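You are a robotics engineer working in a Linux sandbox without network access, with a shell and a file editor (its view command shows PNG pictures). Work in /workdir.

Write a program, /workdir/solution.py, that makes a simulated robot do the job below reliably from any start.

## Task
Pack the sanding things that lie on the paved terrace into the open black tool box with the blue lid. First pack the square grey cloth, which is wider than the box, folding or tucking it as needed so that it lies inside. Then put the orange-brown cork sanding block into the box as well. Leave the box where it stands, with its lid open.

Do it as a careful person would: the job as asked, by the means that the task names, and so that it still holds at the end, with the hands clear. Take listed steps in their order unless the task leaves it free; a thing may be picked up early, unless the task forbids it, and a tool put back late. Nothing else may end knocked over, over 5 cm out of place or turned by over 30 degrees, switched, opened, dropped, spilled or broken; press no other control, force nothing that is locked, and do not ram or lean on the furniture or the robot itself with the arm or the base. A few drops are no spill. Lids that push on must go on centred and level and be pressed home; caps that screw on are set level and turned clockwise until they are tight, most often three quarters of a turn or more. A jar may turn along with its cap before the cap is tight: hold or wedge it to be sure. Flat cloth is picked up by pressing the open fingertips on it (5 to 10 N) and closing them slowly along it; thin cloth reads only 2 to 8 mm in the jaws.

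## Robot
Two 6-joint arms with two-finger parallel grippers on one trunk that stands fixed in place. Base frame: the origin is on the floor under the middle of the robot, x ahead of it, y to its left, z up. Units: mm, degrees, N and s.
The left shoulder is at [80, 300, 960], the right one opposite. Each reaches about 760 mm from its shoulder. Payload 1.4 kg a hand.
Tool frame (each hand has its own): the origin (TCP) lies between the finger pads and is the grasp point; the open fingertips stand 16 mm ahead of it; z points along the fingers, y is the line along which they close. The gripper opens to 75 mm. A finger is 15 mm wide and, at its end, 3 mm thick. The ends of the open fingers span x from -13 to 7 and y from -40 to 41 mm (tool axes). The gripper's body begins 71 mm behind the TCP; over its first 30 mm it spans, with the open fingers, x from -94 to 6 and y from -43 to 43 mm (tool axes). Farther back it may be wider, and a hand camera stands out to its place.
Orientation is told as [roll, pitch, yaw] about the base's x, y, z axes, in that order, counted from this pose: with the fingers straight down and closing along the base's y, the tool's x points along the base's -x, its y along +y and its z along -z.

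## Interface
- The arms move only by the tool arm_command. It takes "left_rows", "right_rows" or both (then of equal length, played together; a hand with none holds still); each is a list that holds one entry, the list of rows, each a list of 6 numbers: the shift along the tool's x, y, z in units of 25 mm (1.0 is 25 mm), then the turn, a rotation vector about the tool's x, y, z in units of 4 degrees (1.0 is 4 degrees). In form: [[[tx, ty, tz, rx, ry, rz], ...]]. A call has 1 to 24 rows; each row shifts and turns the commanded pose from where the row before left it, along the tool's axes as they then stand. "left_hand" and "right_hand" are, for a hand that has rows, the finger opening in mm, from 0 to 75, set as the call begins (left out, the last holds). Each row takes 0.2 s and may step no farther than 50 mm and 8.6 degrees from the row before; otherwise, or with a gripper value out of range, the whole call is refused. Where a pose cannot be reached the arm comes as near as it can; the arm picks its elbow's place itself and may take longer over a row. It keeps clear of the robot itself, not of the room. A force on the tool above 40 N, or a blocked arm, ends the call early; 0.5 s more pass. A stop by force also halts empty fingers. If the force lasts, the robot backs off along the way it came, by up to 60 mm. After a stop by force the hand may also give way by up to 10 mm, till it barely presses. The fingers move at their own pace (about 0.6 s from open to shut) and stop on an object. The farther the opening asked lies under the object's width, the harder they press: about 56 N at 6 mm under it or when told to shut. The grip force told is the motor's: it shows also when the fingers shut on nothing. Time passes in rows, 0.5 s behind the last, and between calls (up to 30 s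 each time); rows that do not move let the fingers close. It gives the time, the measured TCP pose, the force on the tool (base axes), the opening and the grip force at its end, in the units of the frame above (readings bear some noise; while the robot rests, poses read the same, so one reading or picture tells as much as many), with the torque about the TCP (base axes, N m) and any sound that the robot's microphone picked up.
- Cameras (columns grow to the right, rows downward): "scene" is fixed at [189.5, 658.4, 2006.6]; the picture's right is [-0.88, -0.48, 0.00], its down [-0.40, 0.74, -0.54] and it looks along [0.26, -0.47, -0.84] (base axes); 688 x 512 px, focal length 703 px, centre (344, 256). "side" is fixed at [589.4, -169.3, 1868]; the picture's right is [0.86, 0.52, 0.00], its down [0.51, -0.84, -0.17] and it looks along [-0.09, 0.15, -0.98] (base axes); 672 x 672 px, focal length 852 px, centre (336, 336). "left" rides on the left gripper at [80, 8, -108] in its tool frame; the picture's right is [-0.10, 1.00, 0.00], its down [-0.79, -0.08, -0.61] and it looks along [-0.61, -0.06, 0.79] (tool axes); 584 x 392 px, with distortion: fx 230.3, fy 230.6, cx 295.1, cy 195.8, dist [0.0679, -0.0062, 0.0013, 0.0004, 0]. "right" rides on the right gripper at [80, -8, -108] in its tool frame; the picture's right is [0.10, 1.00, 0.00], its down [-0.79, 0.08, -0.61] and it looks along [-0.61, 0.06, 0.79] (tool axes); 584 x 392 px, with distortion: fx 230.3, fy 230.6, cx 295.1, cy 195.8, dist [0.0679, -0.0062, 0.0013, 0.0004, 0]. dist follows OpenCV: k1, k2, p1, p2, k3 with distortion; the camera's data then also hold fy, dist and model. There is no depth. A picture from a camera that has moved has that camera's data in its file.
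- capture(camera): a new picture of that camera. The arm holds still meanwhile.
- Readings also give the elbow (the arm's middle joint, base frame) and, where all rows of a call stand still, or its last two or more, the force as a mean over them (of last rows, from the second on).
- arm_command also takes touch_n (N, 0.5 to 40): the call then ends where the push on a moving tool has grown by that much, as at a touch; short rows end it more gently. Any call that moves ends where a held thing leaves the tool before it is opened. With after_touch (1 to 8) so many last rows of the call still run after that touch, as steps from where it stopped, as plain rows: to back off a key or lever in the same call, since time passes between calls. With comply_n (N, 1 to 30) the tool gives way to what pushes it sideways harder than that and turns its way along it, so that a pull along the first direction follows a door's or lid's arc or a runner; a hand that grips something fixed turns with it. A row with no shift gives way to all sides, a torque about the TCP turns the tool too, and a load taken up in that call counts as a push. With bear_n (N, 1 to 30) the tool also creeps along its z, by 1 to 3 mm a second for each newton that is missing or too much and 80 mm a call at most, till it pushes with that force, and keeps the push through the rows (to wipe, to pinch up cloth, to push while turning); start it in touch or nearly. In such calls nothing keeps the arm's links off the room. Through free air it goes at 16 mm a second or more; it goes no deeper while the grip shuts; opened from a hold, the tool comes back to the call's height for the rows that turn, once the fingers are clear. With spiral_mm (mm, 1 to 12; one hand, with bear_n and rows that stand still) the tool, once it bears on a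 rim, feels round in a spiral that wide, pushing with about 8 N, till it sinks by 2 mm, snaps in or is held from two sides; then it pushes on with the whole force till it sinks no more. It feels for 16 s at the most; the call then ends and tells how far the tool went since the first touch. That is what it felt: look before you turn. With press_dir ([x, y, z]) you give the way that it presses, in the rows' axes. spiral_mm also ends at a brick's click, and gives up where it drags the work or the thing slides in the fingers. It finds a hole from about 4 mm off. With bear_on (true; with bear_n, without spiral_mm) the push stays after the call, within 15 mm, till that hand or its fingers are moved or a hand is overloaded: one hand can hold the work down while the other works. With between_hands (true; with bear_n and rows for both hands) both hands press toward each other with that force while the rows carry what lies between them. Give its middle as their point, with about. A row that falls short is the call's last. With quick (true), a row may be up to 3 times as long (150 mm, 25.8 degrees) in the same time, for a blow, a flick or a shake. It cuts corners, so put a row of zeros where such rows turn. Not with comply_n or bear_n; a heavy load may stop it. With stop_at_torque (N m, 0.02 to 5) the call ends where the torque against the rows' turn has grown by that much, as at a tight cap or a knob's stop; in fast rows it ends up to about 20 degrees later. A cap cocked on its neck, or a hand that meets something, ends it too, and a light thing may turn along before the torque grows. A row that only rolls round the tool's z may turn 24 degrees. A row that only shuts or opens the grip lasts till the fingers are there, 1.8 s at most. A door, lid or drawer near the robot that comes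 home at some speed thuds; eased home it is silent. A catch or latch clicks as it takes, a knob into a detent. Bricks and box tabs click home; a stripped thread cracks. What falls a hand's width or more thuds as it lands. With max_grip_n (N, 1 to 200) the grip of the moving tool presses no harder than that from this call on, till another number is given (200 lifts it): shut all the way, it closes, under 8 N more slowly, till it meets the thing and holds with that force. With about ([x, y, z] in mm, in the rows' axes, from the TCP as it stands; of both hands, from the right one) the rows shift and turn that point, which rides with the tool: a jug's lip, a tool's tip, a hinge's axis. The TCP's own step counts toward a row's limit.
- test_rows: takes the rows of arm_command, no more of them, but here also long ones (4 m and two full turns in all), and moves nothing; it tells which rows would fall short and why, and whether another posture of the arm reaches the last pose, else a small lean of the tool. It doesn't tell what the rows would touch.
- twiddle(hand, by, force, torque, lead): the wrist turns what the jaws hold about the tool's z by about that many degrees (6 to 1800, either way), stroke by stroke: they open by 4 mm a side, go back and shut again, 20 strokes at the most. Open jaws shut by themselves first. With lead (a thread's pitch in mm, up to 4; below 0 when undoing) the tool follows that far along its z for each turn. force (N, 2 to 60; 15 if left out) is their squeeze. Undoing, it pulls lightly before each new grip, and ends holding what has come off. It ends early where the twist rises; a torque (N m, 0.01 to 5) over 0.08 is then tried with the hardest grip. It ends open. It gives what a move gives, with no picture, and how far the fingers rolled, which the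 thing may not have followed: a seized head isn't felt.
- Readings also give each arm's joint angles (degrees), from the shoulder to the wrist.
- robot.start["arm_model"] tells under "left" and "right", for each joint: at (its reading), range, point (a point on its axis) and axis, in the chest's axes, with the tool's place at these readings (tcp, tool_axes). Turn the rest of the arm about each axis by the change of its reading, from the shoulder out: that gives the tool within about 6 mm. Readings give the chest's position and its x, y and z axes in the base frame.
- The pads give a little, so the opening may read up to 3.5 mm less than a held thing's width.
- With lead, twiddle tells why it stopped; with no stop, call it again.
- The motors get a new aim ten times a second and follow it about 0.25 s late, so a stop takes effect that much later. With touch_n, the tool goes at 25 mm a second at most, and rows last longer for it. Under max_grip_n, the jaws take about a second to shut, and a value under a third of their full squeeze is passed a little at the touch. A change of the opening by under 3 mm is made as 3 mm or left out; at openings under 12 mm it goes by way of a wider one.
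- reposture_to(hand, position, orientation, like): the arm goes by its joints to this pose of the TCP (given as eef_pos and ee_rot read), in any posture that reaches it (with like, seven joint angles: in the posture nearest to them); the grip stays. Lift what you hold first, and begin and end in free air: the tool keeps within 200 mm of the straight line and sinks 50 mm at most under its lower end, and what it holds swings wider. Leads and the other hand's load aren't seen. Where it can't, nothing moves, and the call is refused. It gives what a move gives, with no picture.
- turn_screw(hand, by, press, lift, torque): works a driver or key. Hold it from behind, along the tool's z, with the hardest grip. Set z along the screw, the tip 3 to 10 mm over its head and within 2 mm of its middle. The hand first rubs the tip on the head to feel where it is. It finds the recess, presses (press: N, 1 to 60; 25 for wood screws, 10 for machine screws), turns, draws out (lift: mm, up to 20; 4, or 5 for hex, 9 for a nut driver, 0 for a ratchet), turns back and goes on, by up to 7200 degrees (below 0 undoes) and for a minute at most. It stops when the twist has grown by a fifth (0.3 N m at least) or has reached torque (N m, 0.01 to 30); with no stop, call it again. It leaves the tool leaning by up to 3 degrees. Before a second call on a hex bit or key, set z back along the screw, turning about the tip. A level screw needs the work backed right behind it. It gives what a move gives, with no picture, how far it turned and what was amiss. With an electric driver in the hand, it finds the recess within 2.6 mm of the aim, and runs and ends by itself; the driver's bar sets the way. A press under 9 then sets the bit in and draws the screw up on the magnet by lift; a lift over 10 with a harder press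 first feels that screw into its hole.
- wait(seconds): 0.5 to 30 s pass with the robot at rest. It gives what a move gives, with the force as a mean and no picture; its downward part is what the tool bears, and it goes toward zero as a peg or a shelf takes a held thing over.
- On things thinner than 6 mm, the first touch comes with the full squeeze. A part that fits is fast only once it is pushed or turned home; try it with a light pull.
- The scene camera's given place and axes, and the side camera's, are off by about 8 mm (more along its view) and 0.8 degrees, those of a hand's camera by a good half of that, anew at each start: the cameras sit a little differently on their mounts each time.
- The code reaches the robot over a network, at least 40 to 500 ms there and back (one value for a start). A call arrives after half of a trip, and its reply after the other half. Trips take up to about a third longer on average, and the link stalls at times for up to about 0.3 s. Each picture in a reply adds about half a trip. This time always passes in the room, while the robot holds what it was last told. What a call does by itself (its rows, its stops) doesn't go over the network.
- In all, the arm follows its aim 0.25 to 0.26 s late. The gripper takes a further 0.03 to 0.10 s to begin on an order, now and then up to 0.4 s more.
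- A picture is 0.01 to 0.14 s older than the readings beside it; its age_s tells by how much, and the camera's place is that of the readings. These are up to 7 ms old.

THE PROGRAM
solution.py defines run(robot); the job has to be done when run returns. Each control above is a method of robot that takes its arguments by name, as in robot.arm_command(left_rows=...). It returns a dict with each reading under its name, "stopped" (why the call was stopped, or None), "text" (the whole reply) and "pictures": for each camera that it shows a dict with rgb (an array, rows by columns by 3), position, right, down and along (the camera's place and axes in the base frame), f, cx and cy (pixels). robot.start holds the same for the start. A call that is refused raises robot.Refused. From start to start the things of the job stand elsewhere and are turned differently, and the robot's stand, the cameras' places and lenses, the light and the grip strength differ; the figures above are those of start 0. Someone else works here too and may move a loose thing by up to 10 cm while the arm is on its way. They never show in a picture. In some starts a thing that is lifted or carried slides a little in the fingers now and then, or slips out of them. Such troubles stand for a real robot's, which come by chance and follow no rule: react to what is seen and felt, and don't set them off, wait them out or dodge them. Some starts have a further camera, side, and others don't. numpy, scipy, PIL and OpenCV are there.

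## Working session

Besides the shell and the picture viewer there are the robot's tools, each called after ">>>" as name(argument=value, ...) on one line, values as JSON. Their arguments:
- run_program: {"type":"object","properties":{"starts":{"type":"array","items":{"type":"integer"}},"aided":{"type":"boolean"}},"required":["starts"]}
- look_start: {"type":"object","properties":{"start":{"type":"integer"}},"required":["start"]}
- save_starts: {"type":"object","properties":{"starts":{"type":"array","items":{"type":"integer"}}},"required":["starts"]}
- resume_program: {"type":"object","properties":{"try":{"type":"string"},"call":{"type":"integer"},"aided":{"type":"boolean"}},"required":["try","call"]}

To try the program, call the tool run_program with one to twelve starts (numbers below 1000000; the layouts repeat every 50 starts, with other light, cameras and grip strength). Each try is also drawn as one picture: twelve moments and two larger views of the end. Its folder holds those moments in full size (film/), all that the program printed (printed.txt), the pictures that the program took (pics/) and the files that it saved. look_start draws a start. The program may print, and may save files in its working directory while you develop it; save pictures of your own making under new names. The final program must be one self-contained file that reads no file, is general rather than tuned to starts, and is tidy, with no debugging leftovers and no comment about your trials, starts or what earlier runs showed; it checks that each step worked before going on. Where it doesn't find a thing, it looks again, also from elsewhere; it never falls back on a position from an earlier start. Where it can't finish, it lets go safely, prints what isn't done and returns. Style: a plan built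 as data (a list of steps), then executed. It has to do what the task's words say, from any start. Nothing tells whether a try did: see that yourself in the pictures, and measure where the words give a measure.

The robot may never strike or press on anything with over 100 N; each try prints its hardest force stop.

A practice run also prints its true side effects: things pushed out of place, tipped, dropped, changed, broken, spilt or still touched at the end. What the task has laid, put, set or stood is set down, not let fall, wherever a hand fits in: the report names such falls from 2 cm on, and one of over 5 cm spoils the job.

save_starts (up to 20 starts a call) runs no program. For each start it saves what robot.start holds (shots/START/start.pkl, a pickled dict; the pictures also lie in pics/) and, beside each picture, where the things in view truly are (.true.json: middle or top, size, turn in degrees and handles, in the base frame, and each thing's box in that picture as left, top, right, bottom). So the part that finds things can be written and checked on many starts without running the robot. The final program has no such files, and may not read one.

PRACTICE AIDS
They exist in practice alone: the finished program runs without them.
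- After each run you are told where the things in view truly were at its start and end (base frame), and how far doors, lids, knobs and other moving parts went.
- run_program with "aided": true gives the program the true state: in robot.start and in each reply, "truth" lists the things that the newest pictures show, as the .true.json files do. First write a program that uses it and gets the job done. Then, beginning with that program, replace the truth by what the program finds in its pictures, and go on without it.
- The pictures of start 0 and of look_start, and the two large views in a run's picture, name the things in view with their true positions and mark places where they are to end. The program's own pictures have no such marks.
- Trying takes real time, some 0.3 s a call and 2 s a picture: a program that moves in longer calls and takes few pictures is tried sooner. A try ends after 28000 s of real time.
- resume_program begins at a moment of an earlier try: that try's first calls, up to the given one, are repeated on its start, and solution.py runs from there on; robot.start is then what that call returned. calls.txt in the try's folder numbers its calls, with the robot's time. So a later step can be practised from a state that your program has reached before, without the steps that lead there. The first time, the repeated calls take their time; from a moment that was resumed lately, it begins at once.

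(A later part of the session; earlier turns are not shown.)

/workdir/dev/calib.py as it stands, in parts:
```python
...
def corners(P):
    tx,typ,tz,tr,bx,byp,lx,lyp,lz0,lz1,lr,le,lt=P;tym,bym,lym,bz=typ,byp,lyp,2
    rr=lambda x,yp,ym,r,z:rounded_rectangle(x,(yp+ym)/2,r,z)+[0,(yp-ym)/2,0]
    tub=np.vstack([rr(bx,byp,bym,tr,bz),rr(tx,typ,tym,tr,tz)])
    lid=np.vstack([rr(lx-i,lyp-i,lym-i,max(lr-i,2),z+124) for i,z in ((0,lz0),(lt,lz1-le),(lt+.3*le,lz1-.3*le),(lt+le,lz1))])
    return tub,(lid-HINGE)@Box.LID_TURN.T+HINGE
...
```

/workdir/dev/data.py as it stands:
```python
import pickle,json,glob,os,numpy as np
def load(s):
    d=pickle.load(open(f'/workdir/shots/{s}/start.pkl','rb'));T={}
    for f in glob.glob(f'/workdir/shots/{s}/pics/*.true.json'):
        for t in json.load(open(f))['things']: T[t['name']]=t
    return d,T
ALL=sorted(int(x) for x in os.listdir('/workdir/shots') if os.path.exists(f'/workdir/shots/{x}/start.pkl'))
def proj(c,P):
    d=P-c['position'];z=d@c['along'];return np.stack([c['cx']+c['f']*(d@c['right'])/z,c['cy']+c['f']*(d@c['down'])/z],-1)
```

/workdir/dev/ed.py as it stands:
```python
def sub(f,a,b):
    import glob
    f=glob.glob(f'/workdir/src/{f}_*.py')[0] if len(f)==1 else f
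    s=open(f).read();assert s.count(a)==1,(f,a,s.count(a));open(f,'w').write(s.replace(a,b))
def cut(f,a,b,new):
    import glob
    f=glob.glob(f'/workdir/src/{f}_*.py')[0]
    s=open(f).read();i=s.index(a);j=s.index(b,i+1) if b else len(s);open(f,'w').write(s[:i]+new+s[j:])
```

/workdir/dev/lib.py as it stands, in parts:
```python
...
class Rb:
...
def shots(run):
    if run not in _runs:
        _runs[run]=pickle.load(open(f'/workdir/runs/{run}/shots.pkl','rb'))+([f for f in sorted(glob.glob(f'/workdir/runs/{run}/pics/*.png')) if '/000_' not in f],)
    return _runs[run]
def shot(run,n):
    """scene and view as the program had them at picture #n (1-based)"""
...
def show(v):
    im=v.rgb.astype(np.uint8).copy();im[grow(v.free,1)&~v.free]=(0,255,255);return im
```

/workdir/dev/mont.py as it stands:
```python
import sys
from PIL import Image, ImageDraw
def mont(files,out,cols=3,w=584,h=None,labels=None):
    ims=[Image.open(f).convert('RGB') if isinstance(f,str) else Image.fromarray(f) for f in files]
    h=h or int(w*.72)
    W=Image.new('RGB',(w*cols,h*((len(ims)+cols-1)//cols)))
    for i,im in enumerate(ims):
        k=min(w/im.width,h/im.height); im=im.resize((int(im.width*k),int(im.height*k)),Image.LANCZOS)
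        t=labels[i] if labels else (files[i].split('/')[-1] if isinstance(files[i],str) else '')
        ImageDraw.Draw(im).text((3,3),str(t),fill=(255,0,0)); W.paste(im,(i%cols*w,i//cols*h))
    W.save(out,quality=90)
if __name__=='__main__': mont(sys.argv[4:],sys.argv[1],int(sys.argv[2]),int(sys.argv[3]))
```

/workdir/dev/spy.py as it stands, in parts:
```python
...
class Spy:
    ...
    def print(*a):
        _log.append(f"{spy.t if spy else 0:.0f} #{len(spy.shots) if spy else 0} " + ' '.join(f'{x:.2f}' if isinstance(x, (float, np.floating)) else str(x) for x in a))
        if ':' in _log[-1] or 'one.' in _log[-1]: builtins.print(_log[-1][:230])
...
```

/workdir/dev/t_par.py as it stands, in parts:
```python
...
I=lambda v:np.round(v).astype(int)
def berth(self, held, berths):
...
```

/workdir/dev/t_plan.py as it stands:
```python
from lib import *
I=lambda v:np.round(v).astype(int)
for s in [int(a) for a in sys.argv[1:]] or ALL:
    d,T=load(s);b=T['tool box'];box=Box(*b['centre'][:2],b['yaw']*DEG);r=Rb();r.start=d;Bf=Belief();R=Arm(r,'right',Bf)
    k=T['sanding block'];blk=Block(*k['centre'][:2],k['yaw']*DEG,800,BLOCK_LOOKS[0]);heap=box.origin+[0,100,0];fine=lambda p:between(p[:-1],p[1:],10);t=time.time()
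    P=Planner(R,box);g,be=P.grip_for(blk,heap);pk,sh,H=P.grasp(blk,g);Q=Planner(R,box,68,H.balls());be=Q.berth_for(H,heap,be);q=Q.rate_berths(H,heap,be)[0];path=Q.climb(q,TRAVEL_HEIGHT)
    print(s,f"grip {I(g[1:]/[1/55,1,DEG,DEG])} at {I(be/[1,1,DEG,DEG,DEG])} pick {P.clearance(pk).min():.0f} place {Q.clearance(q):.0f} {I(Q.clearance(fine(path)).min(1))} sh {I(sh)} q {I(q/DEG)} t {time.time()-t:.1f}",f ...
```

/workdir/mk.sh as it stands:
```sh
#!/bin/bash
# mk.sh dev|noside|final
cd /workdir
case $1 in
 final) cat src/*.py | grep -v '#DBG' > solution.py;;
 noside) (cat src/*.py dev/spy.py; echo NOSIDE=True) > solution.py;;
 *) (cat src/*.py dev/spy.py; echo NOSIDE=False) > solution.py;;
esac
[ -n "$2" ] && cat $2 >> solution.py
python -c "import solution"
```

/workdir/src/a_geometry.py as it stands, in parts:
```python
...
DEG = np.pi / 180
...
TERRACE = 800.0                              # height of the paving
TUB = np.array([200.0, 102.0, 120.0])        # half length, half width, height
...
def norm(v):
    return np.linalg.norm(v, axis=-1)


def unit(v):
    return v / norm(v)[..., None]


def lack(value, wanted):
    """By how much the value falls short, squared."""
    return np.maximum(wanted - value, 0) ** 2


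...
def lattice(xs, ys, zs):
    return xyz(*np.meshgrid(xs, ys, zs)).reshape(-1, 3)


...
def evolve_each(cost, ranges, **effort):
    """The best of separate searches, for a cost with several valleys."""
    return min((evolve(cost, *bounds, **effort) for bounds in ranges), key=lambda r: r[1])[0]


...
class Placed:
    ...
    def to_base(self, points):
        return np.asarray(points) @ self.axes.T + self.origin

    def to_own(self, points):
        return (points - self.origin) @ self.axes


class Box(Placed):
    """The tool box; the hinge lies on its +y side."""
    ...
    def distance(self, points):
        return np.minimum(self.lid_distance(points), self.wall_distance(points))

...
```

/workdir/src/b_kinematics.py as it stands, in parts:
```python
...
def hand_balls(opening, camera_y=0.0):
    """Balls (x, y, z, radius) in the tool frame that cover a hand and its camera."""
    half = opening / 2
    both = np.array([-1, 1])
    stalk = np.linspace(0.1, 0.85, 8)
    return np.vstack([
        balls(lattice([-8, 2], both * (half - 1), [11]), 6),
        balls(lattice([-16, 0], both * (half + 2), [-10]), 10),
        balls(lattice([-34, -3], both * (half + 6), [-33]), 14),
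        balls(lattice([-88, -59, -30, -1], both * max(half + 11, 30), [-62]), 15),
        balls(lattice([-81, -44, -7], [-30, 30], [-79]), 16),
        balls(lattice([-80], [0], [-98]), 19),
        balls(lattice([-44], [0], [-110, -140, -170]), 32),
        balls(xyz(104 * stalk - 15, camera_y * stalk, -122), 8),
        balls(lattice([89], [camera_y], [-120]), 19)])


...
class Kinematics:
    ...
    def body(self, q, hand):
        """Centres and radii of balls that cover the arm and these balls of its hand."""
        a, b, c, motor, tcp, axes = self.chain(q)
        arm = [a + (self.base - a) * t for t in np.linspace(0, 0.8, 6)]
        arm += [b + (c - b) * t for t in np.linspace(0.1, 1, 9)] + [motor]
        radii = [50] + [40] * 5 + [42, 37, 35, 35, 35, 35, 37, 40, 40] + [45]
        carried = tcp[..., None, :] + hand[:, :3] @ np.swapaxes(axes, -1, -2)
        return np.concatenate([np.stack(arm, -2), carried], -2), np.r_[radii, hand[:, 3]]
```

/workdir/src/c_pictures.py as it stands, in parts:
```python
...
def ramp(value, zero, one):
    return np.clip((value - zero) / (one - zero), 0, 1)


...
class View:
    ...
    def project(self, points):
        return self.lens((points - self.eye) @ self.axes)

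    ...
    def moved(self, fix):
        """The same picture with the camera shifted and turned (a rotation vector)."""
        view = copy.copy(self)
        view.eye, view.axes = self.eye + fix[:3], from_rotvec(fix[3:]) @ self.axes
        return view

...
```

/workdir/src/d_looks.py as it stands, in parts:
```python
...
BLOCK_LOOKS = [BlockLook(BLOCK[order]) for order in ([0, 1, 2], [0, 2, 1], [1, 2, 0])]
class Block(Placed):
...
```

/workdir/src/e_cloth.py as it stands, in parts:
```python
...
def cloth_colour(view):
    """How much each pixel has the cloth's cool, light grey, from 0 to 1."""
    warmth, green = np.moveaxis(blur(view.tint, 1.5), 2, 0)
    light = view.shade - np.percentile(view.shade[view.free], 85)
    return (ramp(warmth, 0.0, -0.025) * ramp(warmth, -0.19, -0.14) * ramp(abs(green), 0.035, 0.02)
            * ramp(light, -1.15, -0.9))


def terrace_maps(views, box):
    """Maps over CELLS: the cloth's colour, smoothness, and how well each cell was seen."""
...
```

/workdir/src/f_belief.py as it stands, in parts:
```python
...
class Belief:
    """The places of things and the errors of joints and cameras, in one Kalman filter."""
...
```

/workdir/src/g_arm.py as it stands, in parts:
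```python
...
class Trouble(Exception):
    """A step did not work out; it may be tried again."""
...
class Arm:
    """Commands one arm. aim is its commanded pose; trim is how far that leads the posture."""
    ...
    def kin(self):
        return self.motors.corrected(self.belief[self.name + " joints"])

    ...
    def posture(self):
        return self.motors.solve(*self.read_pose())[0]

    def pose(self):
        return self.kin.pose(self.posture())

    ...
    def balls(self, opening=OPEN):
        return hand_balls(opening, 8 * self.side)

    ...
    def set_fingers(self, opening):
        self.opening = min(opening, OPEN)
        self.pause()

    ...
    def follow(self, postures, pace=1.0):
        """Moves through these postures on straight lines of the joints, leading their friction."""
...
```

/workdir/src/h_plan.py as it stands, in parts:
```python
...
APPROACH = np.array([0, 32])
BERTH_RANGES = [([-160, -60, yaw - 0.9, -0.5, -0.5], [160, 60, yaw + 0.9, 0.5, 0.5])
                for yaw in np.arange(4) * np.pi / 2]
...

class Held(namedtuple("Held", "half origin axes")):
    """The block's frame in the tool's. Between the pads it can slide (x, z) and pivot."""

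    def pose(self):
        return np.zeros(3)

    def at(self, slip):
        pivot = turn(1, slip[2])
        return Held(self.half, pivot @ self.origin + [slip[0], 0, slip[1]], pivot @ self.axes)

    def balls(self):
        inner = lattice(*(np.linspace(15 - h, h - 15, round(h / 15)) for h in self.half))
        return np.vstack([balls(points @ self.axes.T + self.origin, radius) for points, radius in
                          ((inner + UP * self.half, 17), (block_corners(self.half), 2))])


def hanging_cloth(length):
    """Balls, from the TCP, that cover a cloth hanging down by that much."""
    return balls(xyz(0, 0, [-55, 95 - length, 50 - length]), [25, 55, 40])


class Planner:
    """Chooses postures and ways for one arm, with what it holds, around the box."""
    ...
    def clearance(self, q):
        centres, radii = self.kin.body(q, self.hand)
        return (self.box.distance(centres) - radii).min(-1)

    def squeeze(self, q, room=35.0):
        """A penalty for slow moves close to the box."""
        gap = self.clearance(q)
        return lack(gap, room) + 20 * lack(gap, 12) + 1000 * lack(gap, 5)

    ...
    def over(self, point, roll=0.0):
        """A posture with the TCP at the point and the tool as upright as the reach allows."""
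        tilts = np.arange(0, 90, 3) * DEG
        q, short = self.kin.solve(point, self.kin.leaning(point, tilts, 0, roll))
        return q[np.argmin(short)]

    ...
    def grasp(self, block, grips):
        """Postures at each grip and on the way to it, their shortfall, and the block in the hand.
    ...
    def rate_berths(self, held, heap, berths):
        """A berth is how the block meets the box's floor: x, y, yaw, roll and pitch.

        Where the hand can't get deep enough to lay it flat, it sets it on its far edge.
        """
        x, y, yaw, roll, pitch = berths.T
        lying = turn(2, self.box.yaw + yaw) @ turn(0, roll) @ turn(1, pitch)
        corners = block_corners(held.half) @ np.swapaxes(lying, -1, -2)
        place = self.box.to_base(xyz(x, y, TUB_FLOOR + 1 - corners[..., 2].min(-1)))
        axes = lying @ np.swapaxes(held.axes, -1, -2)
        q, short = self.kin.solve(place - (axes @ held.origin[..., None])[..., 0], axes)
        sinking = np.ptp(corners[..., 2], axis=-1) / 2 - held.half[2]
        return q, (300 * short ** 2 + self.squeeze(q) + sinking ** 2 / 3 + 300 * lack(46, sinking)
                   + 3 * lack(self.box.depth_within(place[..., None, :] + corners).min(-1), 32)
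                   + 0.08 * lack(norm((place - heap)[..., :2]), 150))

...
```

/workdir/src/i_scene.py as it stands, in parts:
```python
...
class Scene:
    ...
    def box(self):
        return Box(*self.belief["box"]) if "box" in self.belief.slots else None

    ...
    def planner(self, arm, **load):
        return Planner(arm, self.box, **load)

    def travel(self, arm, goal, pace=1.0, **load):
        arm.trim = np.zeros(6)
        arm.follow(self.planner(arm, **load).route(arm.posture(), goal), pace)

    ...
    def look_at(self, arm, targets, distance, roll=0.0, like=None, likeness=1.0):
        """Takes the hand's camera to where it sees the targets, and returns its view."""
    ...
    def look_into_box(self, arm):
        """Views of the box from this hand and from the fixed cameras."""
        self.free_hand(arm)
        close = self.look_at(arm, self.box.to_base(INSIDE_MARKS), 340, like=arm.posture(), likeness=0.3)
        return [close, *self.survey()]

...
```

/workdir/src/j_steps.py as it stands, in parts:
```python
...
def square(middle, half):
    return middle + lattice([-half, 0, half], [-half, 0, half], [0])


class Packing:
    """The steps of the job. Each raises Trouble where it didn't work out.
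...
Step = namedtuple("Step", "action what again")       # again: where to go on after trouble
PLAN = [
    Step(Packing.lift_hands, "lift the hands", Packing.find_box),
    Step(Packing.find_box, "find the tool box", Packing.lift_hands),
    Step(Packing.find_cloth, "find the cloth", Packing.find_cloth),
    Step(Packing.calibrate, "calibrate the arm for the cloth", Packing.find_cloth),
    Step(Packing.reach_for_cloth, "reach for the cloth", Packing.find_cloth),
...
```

```bash
cd /workdir/runs; for s in 2 24 7 15 5; do echo == $s; grep -E "hover|plan|grip |berth|down|gap|hold " 010_start$s/log.txt | cut -c1-120; done
```

```text
== 2
48 #9   hover [608. 444. 805.] 0.13 0.13
154 #21 plan [180.  -41.2  10.7   8.3   3.3] [38.5 40.2]
178 #24   grip 61.60
182 #27   hold 0.92 0.95 [-1.   0.   3.6] [0.  0.2 0. ]
182 #27   berth [-116.4   -0.2  162.4    8.5   74.4] [ 6.8 28.2 35.8 45.2]
198 #28   hold 0.94 0.95 [-1.4  0.   2.3] [ 0.  -3.6  0. ]
198 #28   berth [-118.8   10.   164.     4.5   74.5] [ 7.1 28.4 38.3 39. ]
211 #28   down [-0.6 -1.5 -1.5] [7.4, -2.8, 1.5]
213 #29   gap -2.86 
== 24
58 #9   hover [548. 400. 805.] 0.11 0.11
149 #20 plan [180.  -41.2   7.9 -14.2 -10.4] [20.9 33.5]
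177 #23   grip 64.40
180 #26   hold 0.94 0.95 [-9.2  0.   1.6] [-0.   3.1  0. ]
180 #26   berth [-85.5 -15.3 177.5   9.9  57.4] [ 8.5 22.9 33.2 49.1]
210 #33 plan [  0.   30.3   8.3 -27.2   5. ] [19.4 22. ]
237 #36   grip 62.40
240 #39   hold 0.83 0.87 [2.1 0.  1. ] [ 0.  -1.4  0. ]
240 #39   berth [-96.3 -25.4  -2.1 -13.8 -48.5] [ 8.1 19.9 28.2 44.7]
250 #40   hold 0.95 0.96 [-0.2  0.  -4.4] [0.  1.3 0. ]
250 #40   berth [-99.7   9.   -0.3  -7.9 -47. ] [ 7.6 19.9 27.2 34.6]
262 #40   down [-0.1 -1.8 -1.1] [6.9, -2.0, 1.1]
264 #41   gap -2.65 
== 7
44 #9   hover [552. 344. 805.] 0.13 0.13
142 #20 plan [  0.   17.4  10.1 -32.8   7.4] [20.2 29.2]
163 #23   grip 62.60
167 #26   hold 0.80 0.81 [-0.1  0.   0.3] [0.  2.3 0. ]
167 #26   berth [-102.4  -35.1    0.   -10.2  -27.8] [ 7.  13.3 28.6 35.4 59. ]
177 #27   hold 0.84 0.87 [0.1 0.  4. ] [ 0.  -2.2  0. ]
177 #27   berth [-95.7 -17.9   0.   -5.9 -32. ] [ 7.4 17.7 31.1 39.  61.2]
186 #27   down [ 5.  -3.6 16.6] [-1.9, 0.7, 4.2]
188 #28   gap 16.34 
188 #28 Could not set the block down in the box: the sanding block did not get down to the box's floor
191 #31   hold 0.82 0.85 [-1.4  0.  -3.2] [0.  1.8 0. ]
191 #31   berth [-100.6  -34.8    0.   -10.6  -28.8] [ 6.6 13.4 28.9 34.2 55.9]
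196 #32   hold 0.82 0.84 [0.8 0.  2.9] [ 0.  -2.2  0. ]
196 #32   berth [-95.4 -24.   -0.   -7.7 -32.7] [ 7.4 17.3 31.  38.5 59.9]
204 #32   down [ 2.4 -3.3 11.8] [-10.4, 2.2, 2.5]
206 #33   gap 10.03 
== 15
53 #10   hover [504. 444. 805.] 0.16 0.16
130 #21 plan [180.  -28.9   7.9   5.7  -0.8] [57.1 59.4]
156 #24   grip 61.30
159 #27   hold 0.96 0.96 [0. 0. 0.] [0. 0. 0.]
159 #27   berth [-113.4   19.7  180.     0.    57.5] [13.2 33.9 41.9 49.7]
173 #28   hold 0.96 0.96 [0. 0. 0.] [0. 0. 0.]
173 #28   berth [-113.4   20.   180.     0.    57.6] [13.  34.2 42.2 48.9]
182 #28   down [ 2.2  0.1 -1.2] [7.3, 1.5, 1.9]
184 #29   gap -1.94 
== 5
49 #9   hover [548. 344. 805.] 0.14 0.14
158 #20 plan [  0.  -10.1   6.6 -29.9 -10.4] [22.8 30.1]
190 #23   grip 63.50
194 #26   hold 0.87 0.87 [0. 0. 0.] [0. 0. 0.]
194 #26   berth [96.4 16.6 17.   7.3  0. ] [31.9 32.9 34.3 47.5 56.4]
212 #27   hold 0.90 0.90 [0. 0. 0.] [0. 0. 0.]
212 #27   berth [96.4 16.6 17.   7.3  0. ] [31.9 33.  34.3 48.  56.5]
222 #27   down [-1.9 -0.1  3.4] [1.1, 0.9, 3.1]
224 #28   gap 2.77 
```

```bash
cd /workdir/dev; cat > tmp.py <<'E'
from lib import *
M=pickle.load(open('../runs/010_start7/moves.pkl','rb'))
for n,st,qs,q0,q1 in M:
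    if 'set the block' in st: print(len(qs),qs[0]/DEG,qs[-1]/DEG,(q1-qs[-1])/DEG)
for n in (28,33):
    sc,v=shot('010_start7',n);A=sc.arm;c,r=A.kin.body(A.posture(),A.balls(62));d=sc.box.distance(c)-r
    for i in np.argsort(d)[:5]: print(i,round(d[i],1),sc.box.to_own(c[i]),r[i],A.balls(62)[i-16] if i>15 else '')
print(sc.belief['right joints']/np.r_[[DEG]*9,1,1,1],sc.box.pose()/[1,1,DEG])
E
python tmp.py; ls ../runs/010_start7/film; grep -n "" ../runs/010_start7/calls.txt | sed -n '74,84p' | cut -c1-200
```

```text
18 [-4.6 43.4 51.8 54.5 78.4 72.2] [-1.8 52.4 55.8 53.5 63.3 70.5] [-0.2 -0.1 -0.3  0.1  0.1  0.1]
10 [-1.8 52.4 55.8 53.5 63.3 70.5] [-1.1 58.1 56.1 51.8 66.1 82.2] [-0.4 -2.2 -0.8  0.5 -0.8 -0. ]
17 [-4.6 43.6 51.6 52.5 78.4 70.4] [-1.8 52.5 55.8 51.4 63.6 67.8] [-0.1 -0.2 -0.3  0.7  0.2  0.6]
12 [-1.8 52.5 55.8 51.4 63.6 67.8] [-1.2 57.8 56.7 49.8 66.2 82.4] [-0.3 -2.3  0.4 -0.3 -0.8 -0.4]
41 5.5 [-174.5   16.1  129. ] 16.0 [ -7.  30. -79.  16.]
9 9.7 [-244.   144.   325.1] 35.0 
38 10.2 [-174.8  -43.3  137.8] 16.0 [ -7. -30. -79.  16.]
8 13.4 [-245.1  169.7  335. ] 35.0 
35 17.3 [-161.7   26.   114.6] 15.0 [ -1.  42. -62.  15.]
41 4.2 [-173.9   13.3  121.8] 16.0 [ -7.  30. -79.  16.]
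38 7.2 [-174.4  -45.8  132.3] 16.0 [ -7. -30. -79.  16.]
9 8.9 [-243.6  143.7  321.8] 35.0 
8 12.1 [-244.6  169.   332.6] 35.0 
47 15.1 [-218.8  -16.4  133.4] 8.0 [   6.5   -1.7 -122.     8. ]
[-0.5 -0.8  0.4  2.2 -1.2  1.5  1.2 -0.5  0.7 -2.2 -0.5  4.3] [589.7 -75.1  85.5]
00_0s.png
01_15s.png
02_39s.png
03_63s.png
04_75s.png
05_97s.png
06_109s.png
07_122s.png
08_153s.png
09_177s.png
10_202s.png
11_224s.png
74:74 167.4 s capture
75:75 174.9 s arm_command
76:76 177.1 s arm_command
77:77 177.1 s capture
78:78 179.2 s arm_command
79:79 183.5 s arm_command
80:80 185.9 s arm_command
81:81 187.0 s arm_command
82:82 187.8 s reposture_to
83:83 187.8 s capture
84:84 190.8 s arm_command
```

```bash
cd /workdir/dev; cat > tmp.py <<'E'
from lib import *
for run,n in (('010_start7',28),('010_start7',33),('009_start24',29),('010_start2',29),('010_start24',41),('010_start15',29),('009_start11',29)):
    sc,v=shot(run,n);A=sc.arm;tcp,ax=A.pose();R=(sc.box.to_base(lattice([-198],np.arange(-90,91,2),[120]))-tcp)@ax
    c,r=A.kin.body(A.posture(),A.balls(62));d=sc.box.distance(c)-r
    print(run,n,[R[np.argmin(abs(R[:,1]-y))][[0,2]] for y in (-43,0,43)],'arm',d[:16].min().round(1),d[:16].argmin(),'hand',d[16:].min().round(1),A.balls(62)[d[16:].argmin()])
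# side views of the right hand from the fixed cameras
ims=[]
for run in ('010_start7','010_start2','010_start24','010_start15','010_start5','009_start11','009_start8','009_start26'):
    S=shots(run)[1]
    for n,s in enumerate(S,1):
        if s[0]=='side' and s[1] in('carry the block over the box','lower the block','find the tool box'):
            sc,v=shot(run,n);A=sc.arms[1];tcp,ax=A.pose();side=abs(unit(v.eye-tcp)@ax[:,1])
            u,w=v.project(tcp+ax@[-20,0,-90]).astype(int)
            if 110<u<560 and 110<w<560:
                im=cv2.resize(v.rgb[w-110:w+110,u-110:u+110].astype(np.uint8),None,fx=3,fy=3,interpolation=cv2.INTER_CUBIC);im=np.uint8(255*(im/255)**.6)
                c,r=A.kin.body(A.posture(),A.balls(62));im2=im.copy()
                for cc,rr in zip(c,r): cv2.circle(im2,tuple(((v.project(cc)-[u-110,w-110])*3).astype(int).tolist()),int(3*rr*v.focal[0]/norm(cc-v.eye)),(255,0,0),1)
                ims.append((side,im,im2))
ims.sort(key=lambda a:-a[0]);print([round(a[0],2) for a in ims]);mont([i for a in ims[:1] for i in a[1:]],'../pics/a.jpg',2,600,600)
E
rm ../pics/a.jpg; python tmp.py
```

```text
010_start7 28 [array([ 20.8, -91.3]), array([ 15.3, -94.2]), array([  9.6, -97.2])] arm 9.7 9 hand 5.5 [ -7.  30. -79.  16.]
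010_start7 33 [array([ 16.2, -94. ]), array([  9.8, -97.5]), array([   3. , -101.1])] arm 8.9 9 hand 4.2 [ -7.  30. -79.  16.]
009_start24 29 [array([-65.4, -36.8]), array([-78.2, -36.2]), array([-90.4, -35.6])] arm 5.5 10 hand 7.8 [  0. -33. -10.  10.]
010_start2 29 [array([ 13.2, -47.4]), array([ 16.3, -60.1]), array([ 19.3, -72.3])] arm 8.7 10 hand 4.2 [ -1.  42. -62.  15.]
010_start24 41 [array([   3.6, -101.9]), array([  -2. , -103.9]), array([  -7.7, -105.8])] arm 9.3 9 hand 5.2 [ -7. -30. -79.  16.]
010_start15 29 [array([ 23.1, -80.7]), array([ 23.2, -81. ]), array([ 23.3, -81.4])] arm 13.3 9 hand 11.7 [ -1. -42. -62.  15.]
009_start11 29 [array([ 22.8, -80.8]), array([ 22.3, -81.8]), array([ 21.8, -82.9])] arm 9.8 10 hand 10.7 [ -7.  30. -79.  16.]
[np.float64(0.31), np.float64(0.18), np.float64(0.02)]
```

View /workdir/pics/a.jpg

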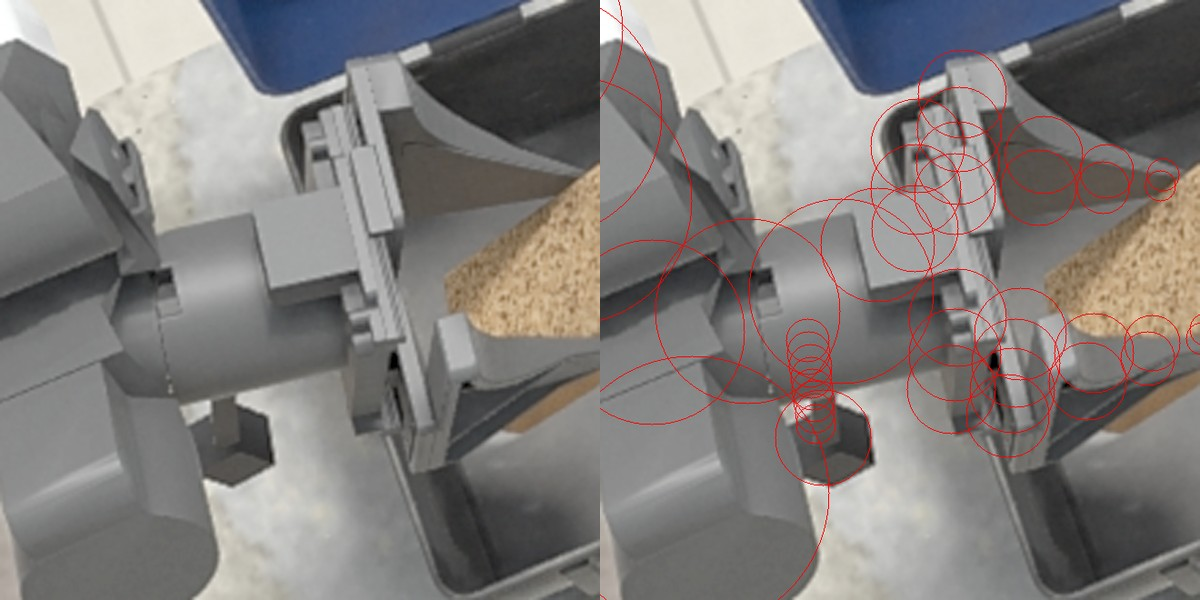

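```bash
cd /workdir/dev; cat > tmp.py <<'E'
from lib import *
ims=[]
for run,n in (('010_start7',28),('010_start7',20),('009_start24',29),('010_start2',29),('010_start15',29)):
    sc,v=shot(run,n);A=sc.arm;j=np.array(A.reading['right_joint angles']);print(run,j,A.posture()/DEG,A.kin.base-A.motors.base,A.kin.error/np.r_[[DEG]*9,1,1,1])
    K=copy.copy(A.kin);K.base=A.motors.base
    for k in (A.kin,K,A.motors):
        c,r=k.body(A.posture(),A.balls(62));print('   ',(sc.box.distance(c)-r)[7:13])
E
python tmp.py; sed -i 's/radii = \[50\] + \[40\] \* 5 + \[42, 37, 35, 35, 35, 35, 37, 40, 40\] + \[45\]/radii = [50] + [40] * 5 + [44, 42] + [40] * 7 + [45]/; s/lattice(\[-88, -59, -30, -1\]/lattice([-85, -59, -32, -6]/' ../src/b_kinematics.py
cat > t_par2.py <<'E'
exec(open('t_par.py').read().split('for s in')[0])
for s in [int(a) for a in sys.argv[1:]] or ALL:
    d,T=load(s);b=T['tool box'];box=Box(*b['centre'][:2],b['yaw']*DEG);r=Rb();r.start=d;Bf=Belief();R=Arm(r,'right',Bf)
    k=T['sanding block'];blk=Block(*k['centre'][:2],k['yaw']*DEG,800,BLOCK_LOOKS[0])
    P=Planner(R,box);Q=Planner(R,box,68);o=f'{s}'
    for nm,p0,dp,F,ro in (('flat',.15,.15,15,.4),('tip',.9,.4,43,.3),('stand',1.57,.15,99,.15)):
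      def parts(v):
        line,sh,H=P.grasp(blk,v[:,:5]);q,short,fall,cl=berth(Q,H,v[:,5:]+[0,0,0,box.yaw,0,0])
        c,rr=P.kin.body(line[0],P.hand);low=(c[...,2]-rr)[:,20:].min(1)-800
        return (np.minimum(P.clearance(line[:2]).min(0),low+5),sh[0]+short,fall,cl,q)
      def cost(v):
        pc,short,fall,cl,q=parts(v);return -np.minimum(cl,pc-3)+2*short+2*np.maximum(fall-F,0)
      ranges=[([way,-.75,6,-.85,-.2,-170,-60,1,yaw-.8,-ro,p-dp],[way,.75,14,.7,.2,0,60,1,yaw+.8,ro,p+dp]) for way in (0,np.pi) for yaw in (0,np.pi) for p in (-p0,p0)]
      v=evolve_each(cost,ranges,first=2500,size=80,rounds=160)[None];pc,short,fall,cl,q=parts(v)
      o+=f' | {nm} {pc[0]:.0f}/{cl[0]:.0f} {I(v[0,1:]/[1/55,1,DEG,DEG,1,1,1,DEG,DEG,DEG])[[0,2,4,9]]}'
    print(o,flush=True)
E
export OMP_NUM_THREADS=1; (python t_par2.py 2 7 8 9 11 13 15 >/tmp/p1.txt & python t_par2.py 24 29 30 31 33 37 47 > /tmp/p2.txt; wait); cat /tmp/p1.txt /tmp/p2.txt
```

```text
010_start7 [ -1.6  55.7   0.   55.3  52.1  24.8 -82.1] [-1.6 55.7 55.4 52.1 65.2 82.2] [ 7.1  5.7 -0.1] [-0.4 -0.8  0.5  2.2 -1.3  1.4  1.  -0.5  0.7 -2.4 -0.7  4. ]
    [21.3 13.4  9.7 19.2 35.1 51.8]
    [27.9 20.3 14.7 20.4 33.8 49. ]
    [26.8 18.7 12.4 18.  31.7 47.2]
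010_start7 [-12.2  23.2   0.   81.   60.2  86.9  -3.9] [-12.2  23.2  81.   60.3   3.1   3.9] [6.3 3.1 2.2] [ 0.  -0.6  0.9  1.5 -1.3  0.9  1.  -0.4  0.7 -3.1 -0.9  3.5]
    [164.3 149.5 135.6 125.2 116.3 106.2]
    [168.  152.8 138.4 127.5 118.8 108.9]
    [169.  153.9 139.6 128.8 120.1 110.3]
009_start24 [10.6 61.1  0.  35.6 84.7 59.8 74.7] [ 10.6  61.   35.9  84.5  30.3 -74.7] [-9.1 -2.8  2.5] [ 0.  -1.1  0.9 -2.8  0.4 -0.5  0.7 -0.5  0.6 -1.7 -1.1  3.4]
    [24.6 17.5 10.1  5.5 15.3 32.9]
    [19.3 13.2  6.2  5.8 20.4 39.9]
    [18.1 12.3  5.6  5.8 20.9 40.4]
010_start2 [ -1.7  56.3   0.   49.7  50.9  29.3 -74.3] [-1.7 56.4 49.3 51.2 60.7 74.4] [18.4 -2.2  1.7] [-0.3 -0.5  0.8  4.6  0.9  0.6  1.1 -0.4  0.7 -2.2 -1.7  5. ]
    [39.  22.2 12.4  8.7  8.7 12.8]
    [50.6 30.1 13.   6.6  5.6  5.9]
    [53.2 32.3 14.5  6.8  4.3  3.6]
010_start15 [ 18.9  48.1   0.   64.6  57.1  37.1 -77.5] [18.9 48.1 64.5 57.3 52.8 77.5] [10.   6.2  3.9] [-0.4 -0.6  1.2  1.6 -1.2  2.8  0.6 -0.3  0.6 -0.9 -0.8  4.5]
    [39.8 26.1 13.3 13.3 26.3 42.9]
    [42.3 29.  15.2  9.5 18.5 33.4]
    [41.5 28.1 14.   8.3 17.7 33.2]
2 | flat 16/-6 [  39   38 -110    9] | tip 8/5 [  41    4 -116  -70] | stand 32/6 [  41   14 -108  -81]
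7 | flat 22/3 [  31  -47 -128  -15] | tip 14/11 [ 41 -26 -93 -51] | stand 6/-2 [  13  -13 -159   85]
8 | flat 17/14 [  13  -26 -117  -15] | tip 34/31 [  41    1 -101  -54] | stand 35/17 [ 41  -2  -3 -81]
9 | flat 34/13 [  12  -31 -119  -13] | tip 35/27 [  41   -7 -105  -48] | stand 25/10 [-41 -44 -12  96]
11 | flat 31/0 [  32  -49 -131  -15] | tip 31/18 [  41   16 -120  -68] | stand 26/17 [  41   32 -110  -81]
13 | flat 35/13 [ -13  -28 -118   15] | tip 34/31 [ -41    5 -105   57] | stand 30/27 [-41  23 -82  81]
15 | flat 17/5 [  30  -46 -126  -15] | tip 31/21 [  41   17 -117  -68] | stand 29/19 [ 41  23 -93 -81]
24 | flat 16/-5 [  27  -10 -136   15] | tip 4/1 [ -41  -21 -126   47] | stand 18/-4 [  36  -12 -107  -82]
29 | flat 34/12 [  16  -31 -119  -15] | tip 33/30 [  41   10 -107  -61] | stand 29/26 [ 41  23 -79 -81]
30 | flat 11/8 [  34  -28 -123  -15] | tip 34/31 [  41    1 -100  -56] | stand 35/11 [ 41  -5  -8 -81]
31 | flat 31/22 [ -28  -47 -102   13] | tip 35/32 [ -41    0 -103   52] | stand 30/27 [-41  22 -82  81]
33 | flat 31/13 [ 41 -49 -82  -7] | tip 31/18 [  41  -49 -109  -63] | stand 35/13 [ 41 -29  -4 -81]
37 | flat 31/13 [  41  -49 -103  -15] | tip 31/24 [  41  -49 -113  -56] | stand 17/11 [ 41 -49 -29 -81]
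47 | flat 34/9 [  21  -36 -122  -15] | tip 35/24 [  41   -1 -110  -55] | stand 34/10 [ 41   2 -65 -81]
```

```bash
cd /workdir/dev; cat > tmp.py <<'E'
from lib import *
ims=[]
for run in ('010_start2','010_start24','010_start15'):
    S=shots(run)[1];ns=[n for n,s in enumerate(S,1) if s[0]=='side' and s[1] in('carry the block over the box','find the tool box')][:2]
    last=shot(run,len(S)-2)[0]
    for n in ns:
            sc,v=shot(run,n);v=v.moved(last.belief['side']-sc.belief['side']);A=sc.arms[1];K=last.arms[1].kin;K0=copy.copy(K);K0.base=A.motors.base
            c,r=K.body(A.posture(),A.balls(62));u,w=v.project(c[10]).astype(int);H=170
            big=np.pad(v.rgb,((300,300),(300,300),(0,0)))
            im=cv2.resize(big[300+w-H:300+w+H,300+u-H:300+u+H].astype(np.uint8),None,fx=2,fy=2,interpolation=cv2.INTER_CUBIC)
            for k,col in ((K,(255,0,0)),(K0,(0,200,0))):
              c,r=k.body(A.posture(),A.balls(62))
              for i in (0,8,11,14): cv2.circle(im,tuple(((v.project(c[i])-[u-H,w-H])*2).astype(int).tolist()),int(2*30*v.focal[0]/norm(c[i]-v.eye)),col,1)
            ims.append(im)
mont(ims,'../pics/a.jpg',3,520,520)
E
rm ../pics/a.jpg; python tmp.py
```

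```text
Traceback (most recent call last):
  File "/workdir/dev/tmp.py", line 10, in <module>
    im=cv2.resize(big[300+w-H:300+w+H,300+u-H:300+u+H].astype(np.uint8),None,fx=2,fy=2,interpolation=cv2.INTER_CUBIC)
cv2.error: OpenCV(4.12.0) /io/opencv/modules/imgproc/src/resize.cpp:4208: error: (-215:Assertion failed) !ssize.empty() in function 'resize'
```

View /workdir/pics/a.jpg

```text
The path /workdir/pics/a.jpg does not exist. Please provide a valid path.
```

```bash
cd /workdir/dev; cat > tmp.py <<'E'
from lib import *
ims=[]
for run in ('010_start2','010_start24','010_start15','010_start7','010_start5'):
    S=shots(run)[1];ns=[n for n,s in enumerate(S,1) if s[0] in('side','scene') and s[1] in('carry the block over the box','find the tool box','lower the cloth into the box')][:6]
    last=shot(run,len(S)-2)[0]
    for n in ns:
          cam=S[n-1][0];sc,v=shot(run,n);v=v.moved(last.belief[cam]-sc.belief[cam])
          for a in (0,1):
            A=sc.arms[a];K=last.arms[a].kin;K0=copy.copy(K);K0.base=A.motors.base
            c,r=K.body(A.posture(),A.balls(62));u,w=v.project(c[10]).astype(int);H=170
            px=v.project(c[[8,14]])
            if px.min()<20 or (px>np.array(v.free.shape[::-1])-20).any(): continue
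            big=np.pad(v.rgb,((300,300),(300,300),(0,0)))
            im=cv2.resize(big[300+w-H:300+w+H,300+u-H:300+u+H].astype(np.uint8),None,fx=2,fy=2,interpolation=cv2.INTER_CUBIC)
            for k,col in ((K,(255,0,0)),(K0,(0,200,0))):
              c,r=k.body(A.posture(),A.balls(62))
              for i in (0,8,11,14): cv2.circle(im,tuple(((v.project(c[i])-[u-H,w-H])*2).astype(int).tolist()),int(2*30*v.focal[0]/norm(c[i]-v.eye)),col,1)
            sh=abs(unit(np.cross(c[14]-c[8],c[11]-v.eye))@(K.base-K0.base))
            ims.append((sh,im,run))
ims.sort(key=lambda a:-a[0]);print([(round(a[0]),a[2]) for a in ims[:6]])
mont([a[1] for a in ims[:6]],'../pics/a.jpg',3,520,520)
E
python tmp.py
```

```text
[(15, '010_start15'), (14, '010_start15'), (12, '010_start15'), (9, '010_start7'), (8, '010_start7'), (5, '010_start5')]
```

View /workdir/pics/a.jpg

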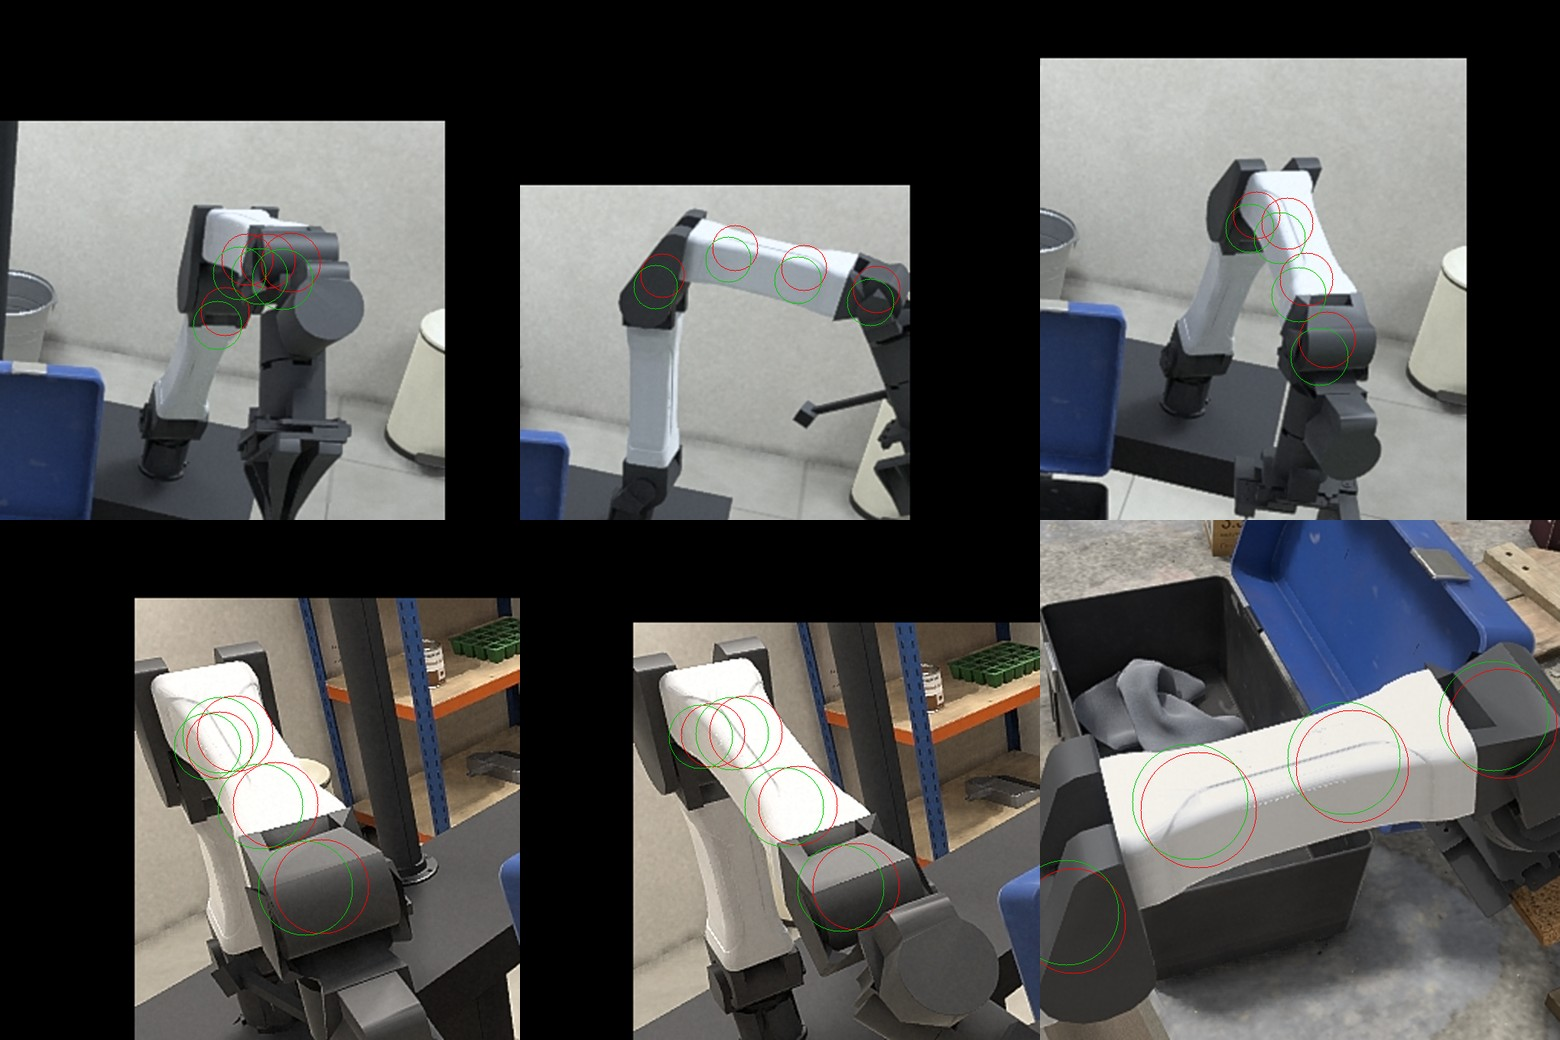

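```bash
cd /workdir/dev; cat > tmp.py <<'E'
from ed import *
cut('h','BERTH_RANGES = ','class Held','''BERTH_RANGES = [([-160, -60, yaw - 0.9, -0.5, -0.3], [160, 60, yaw + 0.9, 0.5, 0.3])
                for yaw in np.arange(4) * np.pi / 2]
BERTH_RANGES += [([-140, -40, yaw - 0.4, -0.2, low], [140, 40, yaw + 0.4, 0.2, high])
                 for yaw in (0, np.pi)
                 for low, high in ((-1.68, -1.46), (-1.3, -0.3), (0.3, 1.3), (1.46, 1.68))]


''')
sub('h','''        centres, radii = self.kin.body(q, self.hand)
        return (self.box.distance(centres) - radii).min(-1)
''','''        """The least gap to the box; an overlap counts the more the deeper it is under the rim."""
        centres, radii = self.kin.body(q, self.hand)
        gaps = self.box.distance(centres) - radii
        depths = np.maximum(TERRACE + TUB[2] - centres[..., 2], 0)
        return (gaps + np.minimum(gaps, 0) * depths / 5).min(-1)
''')
sub('h','''        sinking = np.ptp(corners[..., 2], axis=-1) / 2 - held.half[2]
        return q, (300 * short ** 2 + self.squeeze(q) + sinking ** 2 / 3 + 300 * lack(46, sinking)
''','''        fall = sinking(lying, held.half)
        return q, (300 * short ** 2 + self.squeeze(q) + 200 * (roll ** 2 + pitch ** 2)
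                   + 800 * ramp(fall, 13, 20) + 10 * fall + 300 * lack(43, fall)
''')
sub('h','def hanging_cloth','''def sinking(axes, half):
    """How far the middle of a block that touches down like this sinks till it rests."""
    upright = abs(axes[..., 2, :])
    return upright @ half - half[np.argmax(upright / half * [0.6, 0.6, 1], -1)]


def hanging_cloth''')
sub('h',"to lay it flat, it sets it on its far edge.","to lay it flat, it sets it on its far end.")
sub('b','[44, 42] + [40] * 7','[44] + [41] * 8')
sub('t_plan.py','t {time','cost {Q.rate_berths(H,heap,be)[1]:.0f} t {time')
E
python tmp.py; export OMP_NUM_THREADS=1; (python t_plan.py 2 7 8 9 11 13 0 > /tmp/p1.txt 2>&1 &  python t_plan.py 15 24 30 31 33 47 > /tmp/p2.txt 2>&1; wait); cat /tmp/p1.txt /tmp/p2.txt
```

```text
2 grip [41 14 30  7] at [-131   14  -11  -12  -84] pick 70 place 5 [ 6 27] sh [0 0] q [-2 58 42 64 54 87] cost 2581 t 13.5
7 grip [ 28  10 -30  10] at [-93 -34   0 -10 -44] pick 17 place 8 [ 8 15 27] sh [0 0] q [-2 59 54 48 73 82] cost 2430 t 14.4
8 grip [25  6  5  8] at [-12  -3  17  -9 -84] pick 72 place 14 [14 15 16] sh [0 0] q [16 71 35 47 78 72] cost 1046 t 15.0
9 grip [ -6  11 -29   4] at [-110  -31    0   -5  -11] pick 75 place 10 [ 9 22 36] sh [0 0] q [15 71 25 62 36 66] cost 914 t 14.5
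11 grip [41 10 19  0] at [-101   13   -3   -2  -81] pick 153 place 13 [15 36] sh [0 0] q [ 2 46 67 60 62 86] cost 920 t 14.4
13 grip [ -5  12 -29  -4] at [-110  -24    0   -3  -12] pick 119 place 10 [ 9 25 34] sh [0 0] q [13 49 67 47 38 70] cost 921 t 14.6
0 grip [-1  7  1  1] at [60 28  0 24  0] pick 24 place 34 [34 34 34 50] sh [0 0] q [  23   73   25   58   -8 -111] cost 149 t 14.2
15 grip [40  8 10  2] at [-80  -9   0   0 -81] pick 76 place 12 [13 32] sh [0 0] q [17 57 53 58 70 78] cost 948 t 13.6
24 grip [41 11 -7 11] at [-115   30   -1   -1  -57] pick 35 place 10 [12 31] sh [0 0] q [ 9 57 48 74 64 91] cost 2099 t 13.7
30 grip [16  8 -5  3] at [-106  -18    0    1  -41] pick 23 place 17 [17 32 38] sh [0 0] q [14 52 58 54 44 67] cost 1563 t 14.6
31 grip [ 17   9 -14   2] at [-110  -20  180    2   13] pick 31 place 15 [15 25 34 46] sh [0 0] q [20 52 61 52 23 61] cost 575 t 14.2
33 grip [ 10  10 -28   3] at [-111  -31  180    7   10] pick 32 place 10 [ 9 24 37] sh [0 0] q [15 71 25 60 32 64] cost 889 t 14.4
47 grip [ 18   8 -12  -1] at [-103  -27    0   -2  -43] pick 58 place 12 [12 26 35] sh [0 0] q [11 60 47 55 53 70] cost 1810 t 14.3
```

```bash
cd /workdir/dev; cat > tmp.py <<'E'
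from lib import *
ims=[]
for run,n in (('010_start2',9),('010_start24',9),('010_start7',9),('010_start15',10)):
    sc,v=shot(run,n);ims+=[show(v),np.dstack([np.uint8(cloth_colour(v)*255)]*3)]
    s0,v0=shot(run,n-1);c0,m0,w0=terrace_maps([v0],sc.box);c,m,w=terrace_maps([v],sc.box)
    ims.append(np.uint8(np.dstack([c0*(w0>.02),c*(w>.02),(w>.02)*.6])*255)[250:390,20:170])
mont(ims,'../pics/a.jpg',3,400,270)
E
rm ../pics/a.jpg; python tmp.py
cat > inject.py <<'E'


_MODES = {}
def _mode(job):
    c = job.scene.robot.truth['tool box']
    return min(_MODES.items(), key=lambda kv: abs(np.array(kv[0]) - c[:2]).sum())[1]
_lower, _done = Packing.lower_cloth, []
def lower_cloth(self):
    if _done: return _lower(self)
    _done.append(1)
    scene, arm = self.scene, self.arm
    x, y, z = _mode(self)
    end = np.sign(scene.box.axes[:, 0] @ [0.3, arm.side, 0])
    P = scene.planner(arm)
    p = scene.box.to_base([x * end, y, 350]) if x else arm.pose()[0] + [y, 0, 0]
    scene.travel(arm, P.over(p), 0.6, opening=10, hanging=hanging_cloth(215))
    p[2] = TERRACE + z
    arm.follow(P.over(p), 0.5)
    arm.set_fingers(40); arm.set_fingers(0)
    raise Trouble("practice drop")
PLAN[:] = [Step(*[lower_cloth if f is _lower else f for f in s]) for s in PLAN]
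E
cat > mkinj.py <<'E'
import sys
from data import *
m=eval(sys.argv[1]);t={tuple(load(s%50)[1]['tool box']['centre'][:2]):v for s,v in m.items()}
open('/tmp/inj.py','w').write(open('inject.py').read().replace('_MODES = {}',f'_MODES = {t}')+(open(sys.argv[2]).read() if len(sys.argv)>2 else ''))
E
cat > collect_end.py <<'E'
def gather(self):
    self.lost_at = self.arm.pose()[0]
    self.scene.look_into_box(self.arm)
    c = self.scene.robot.truth['rag'][:3] * [1, 1, 0] + [0, 0, 805]
    self.scene.look_at(self.arm, square(c, 150), 380)
PLAN[8:] = [Step(gather, 'gather', gather)]
PLAN[7] = PLAN[7]._replace(again=gather)
E
python mkinj.py "{50:(0,0,300),53:(0,-40,170),54:(200,0,350),56:(235,0,350),59:(165,0,350),62:(90,-100,350),66:(300,0,350),69:(100,70,350)}" collect_end.py; cd ..; ./mk.sh dev /tmp/inj.py
```

```text
(no output)
```

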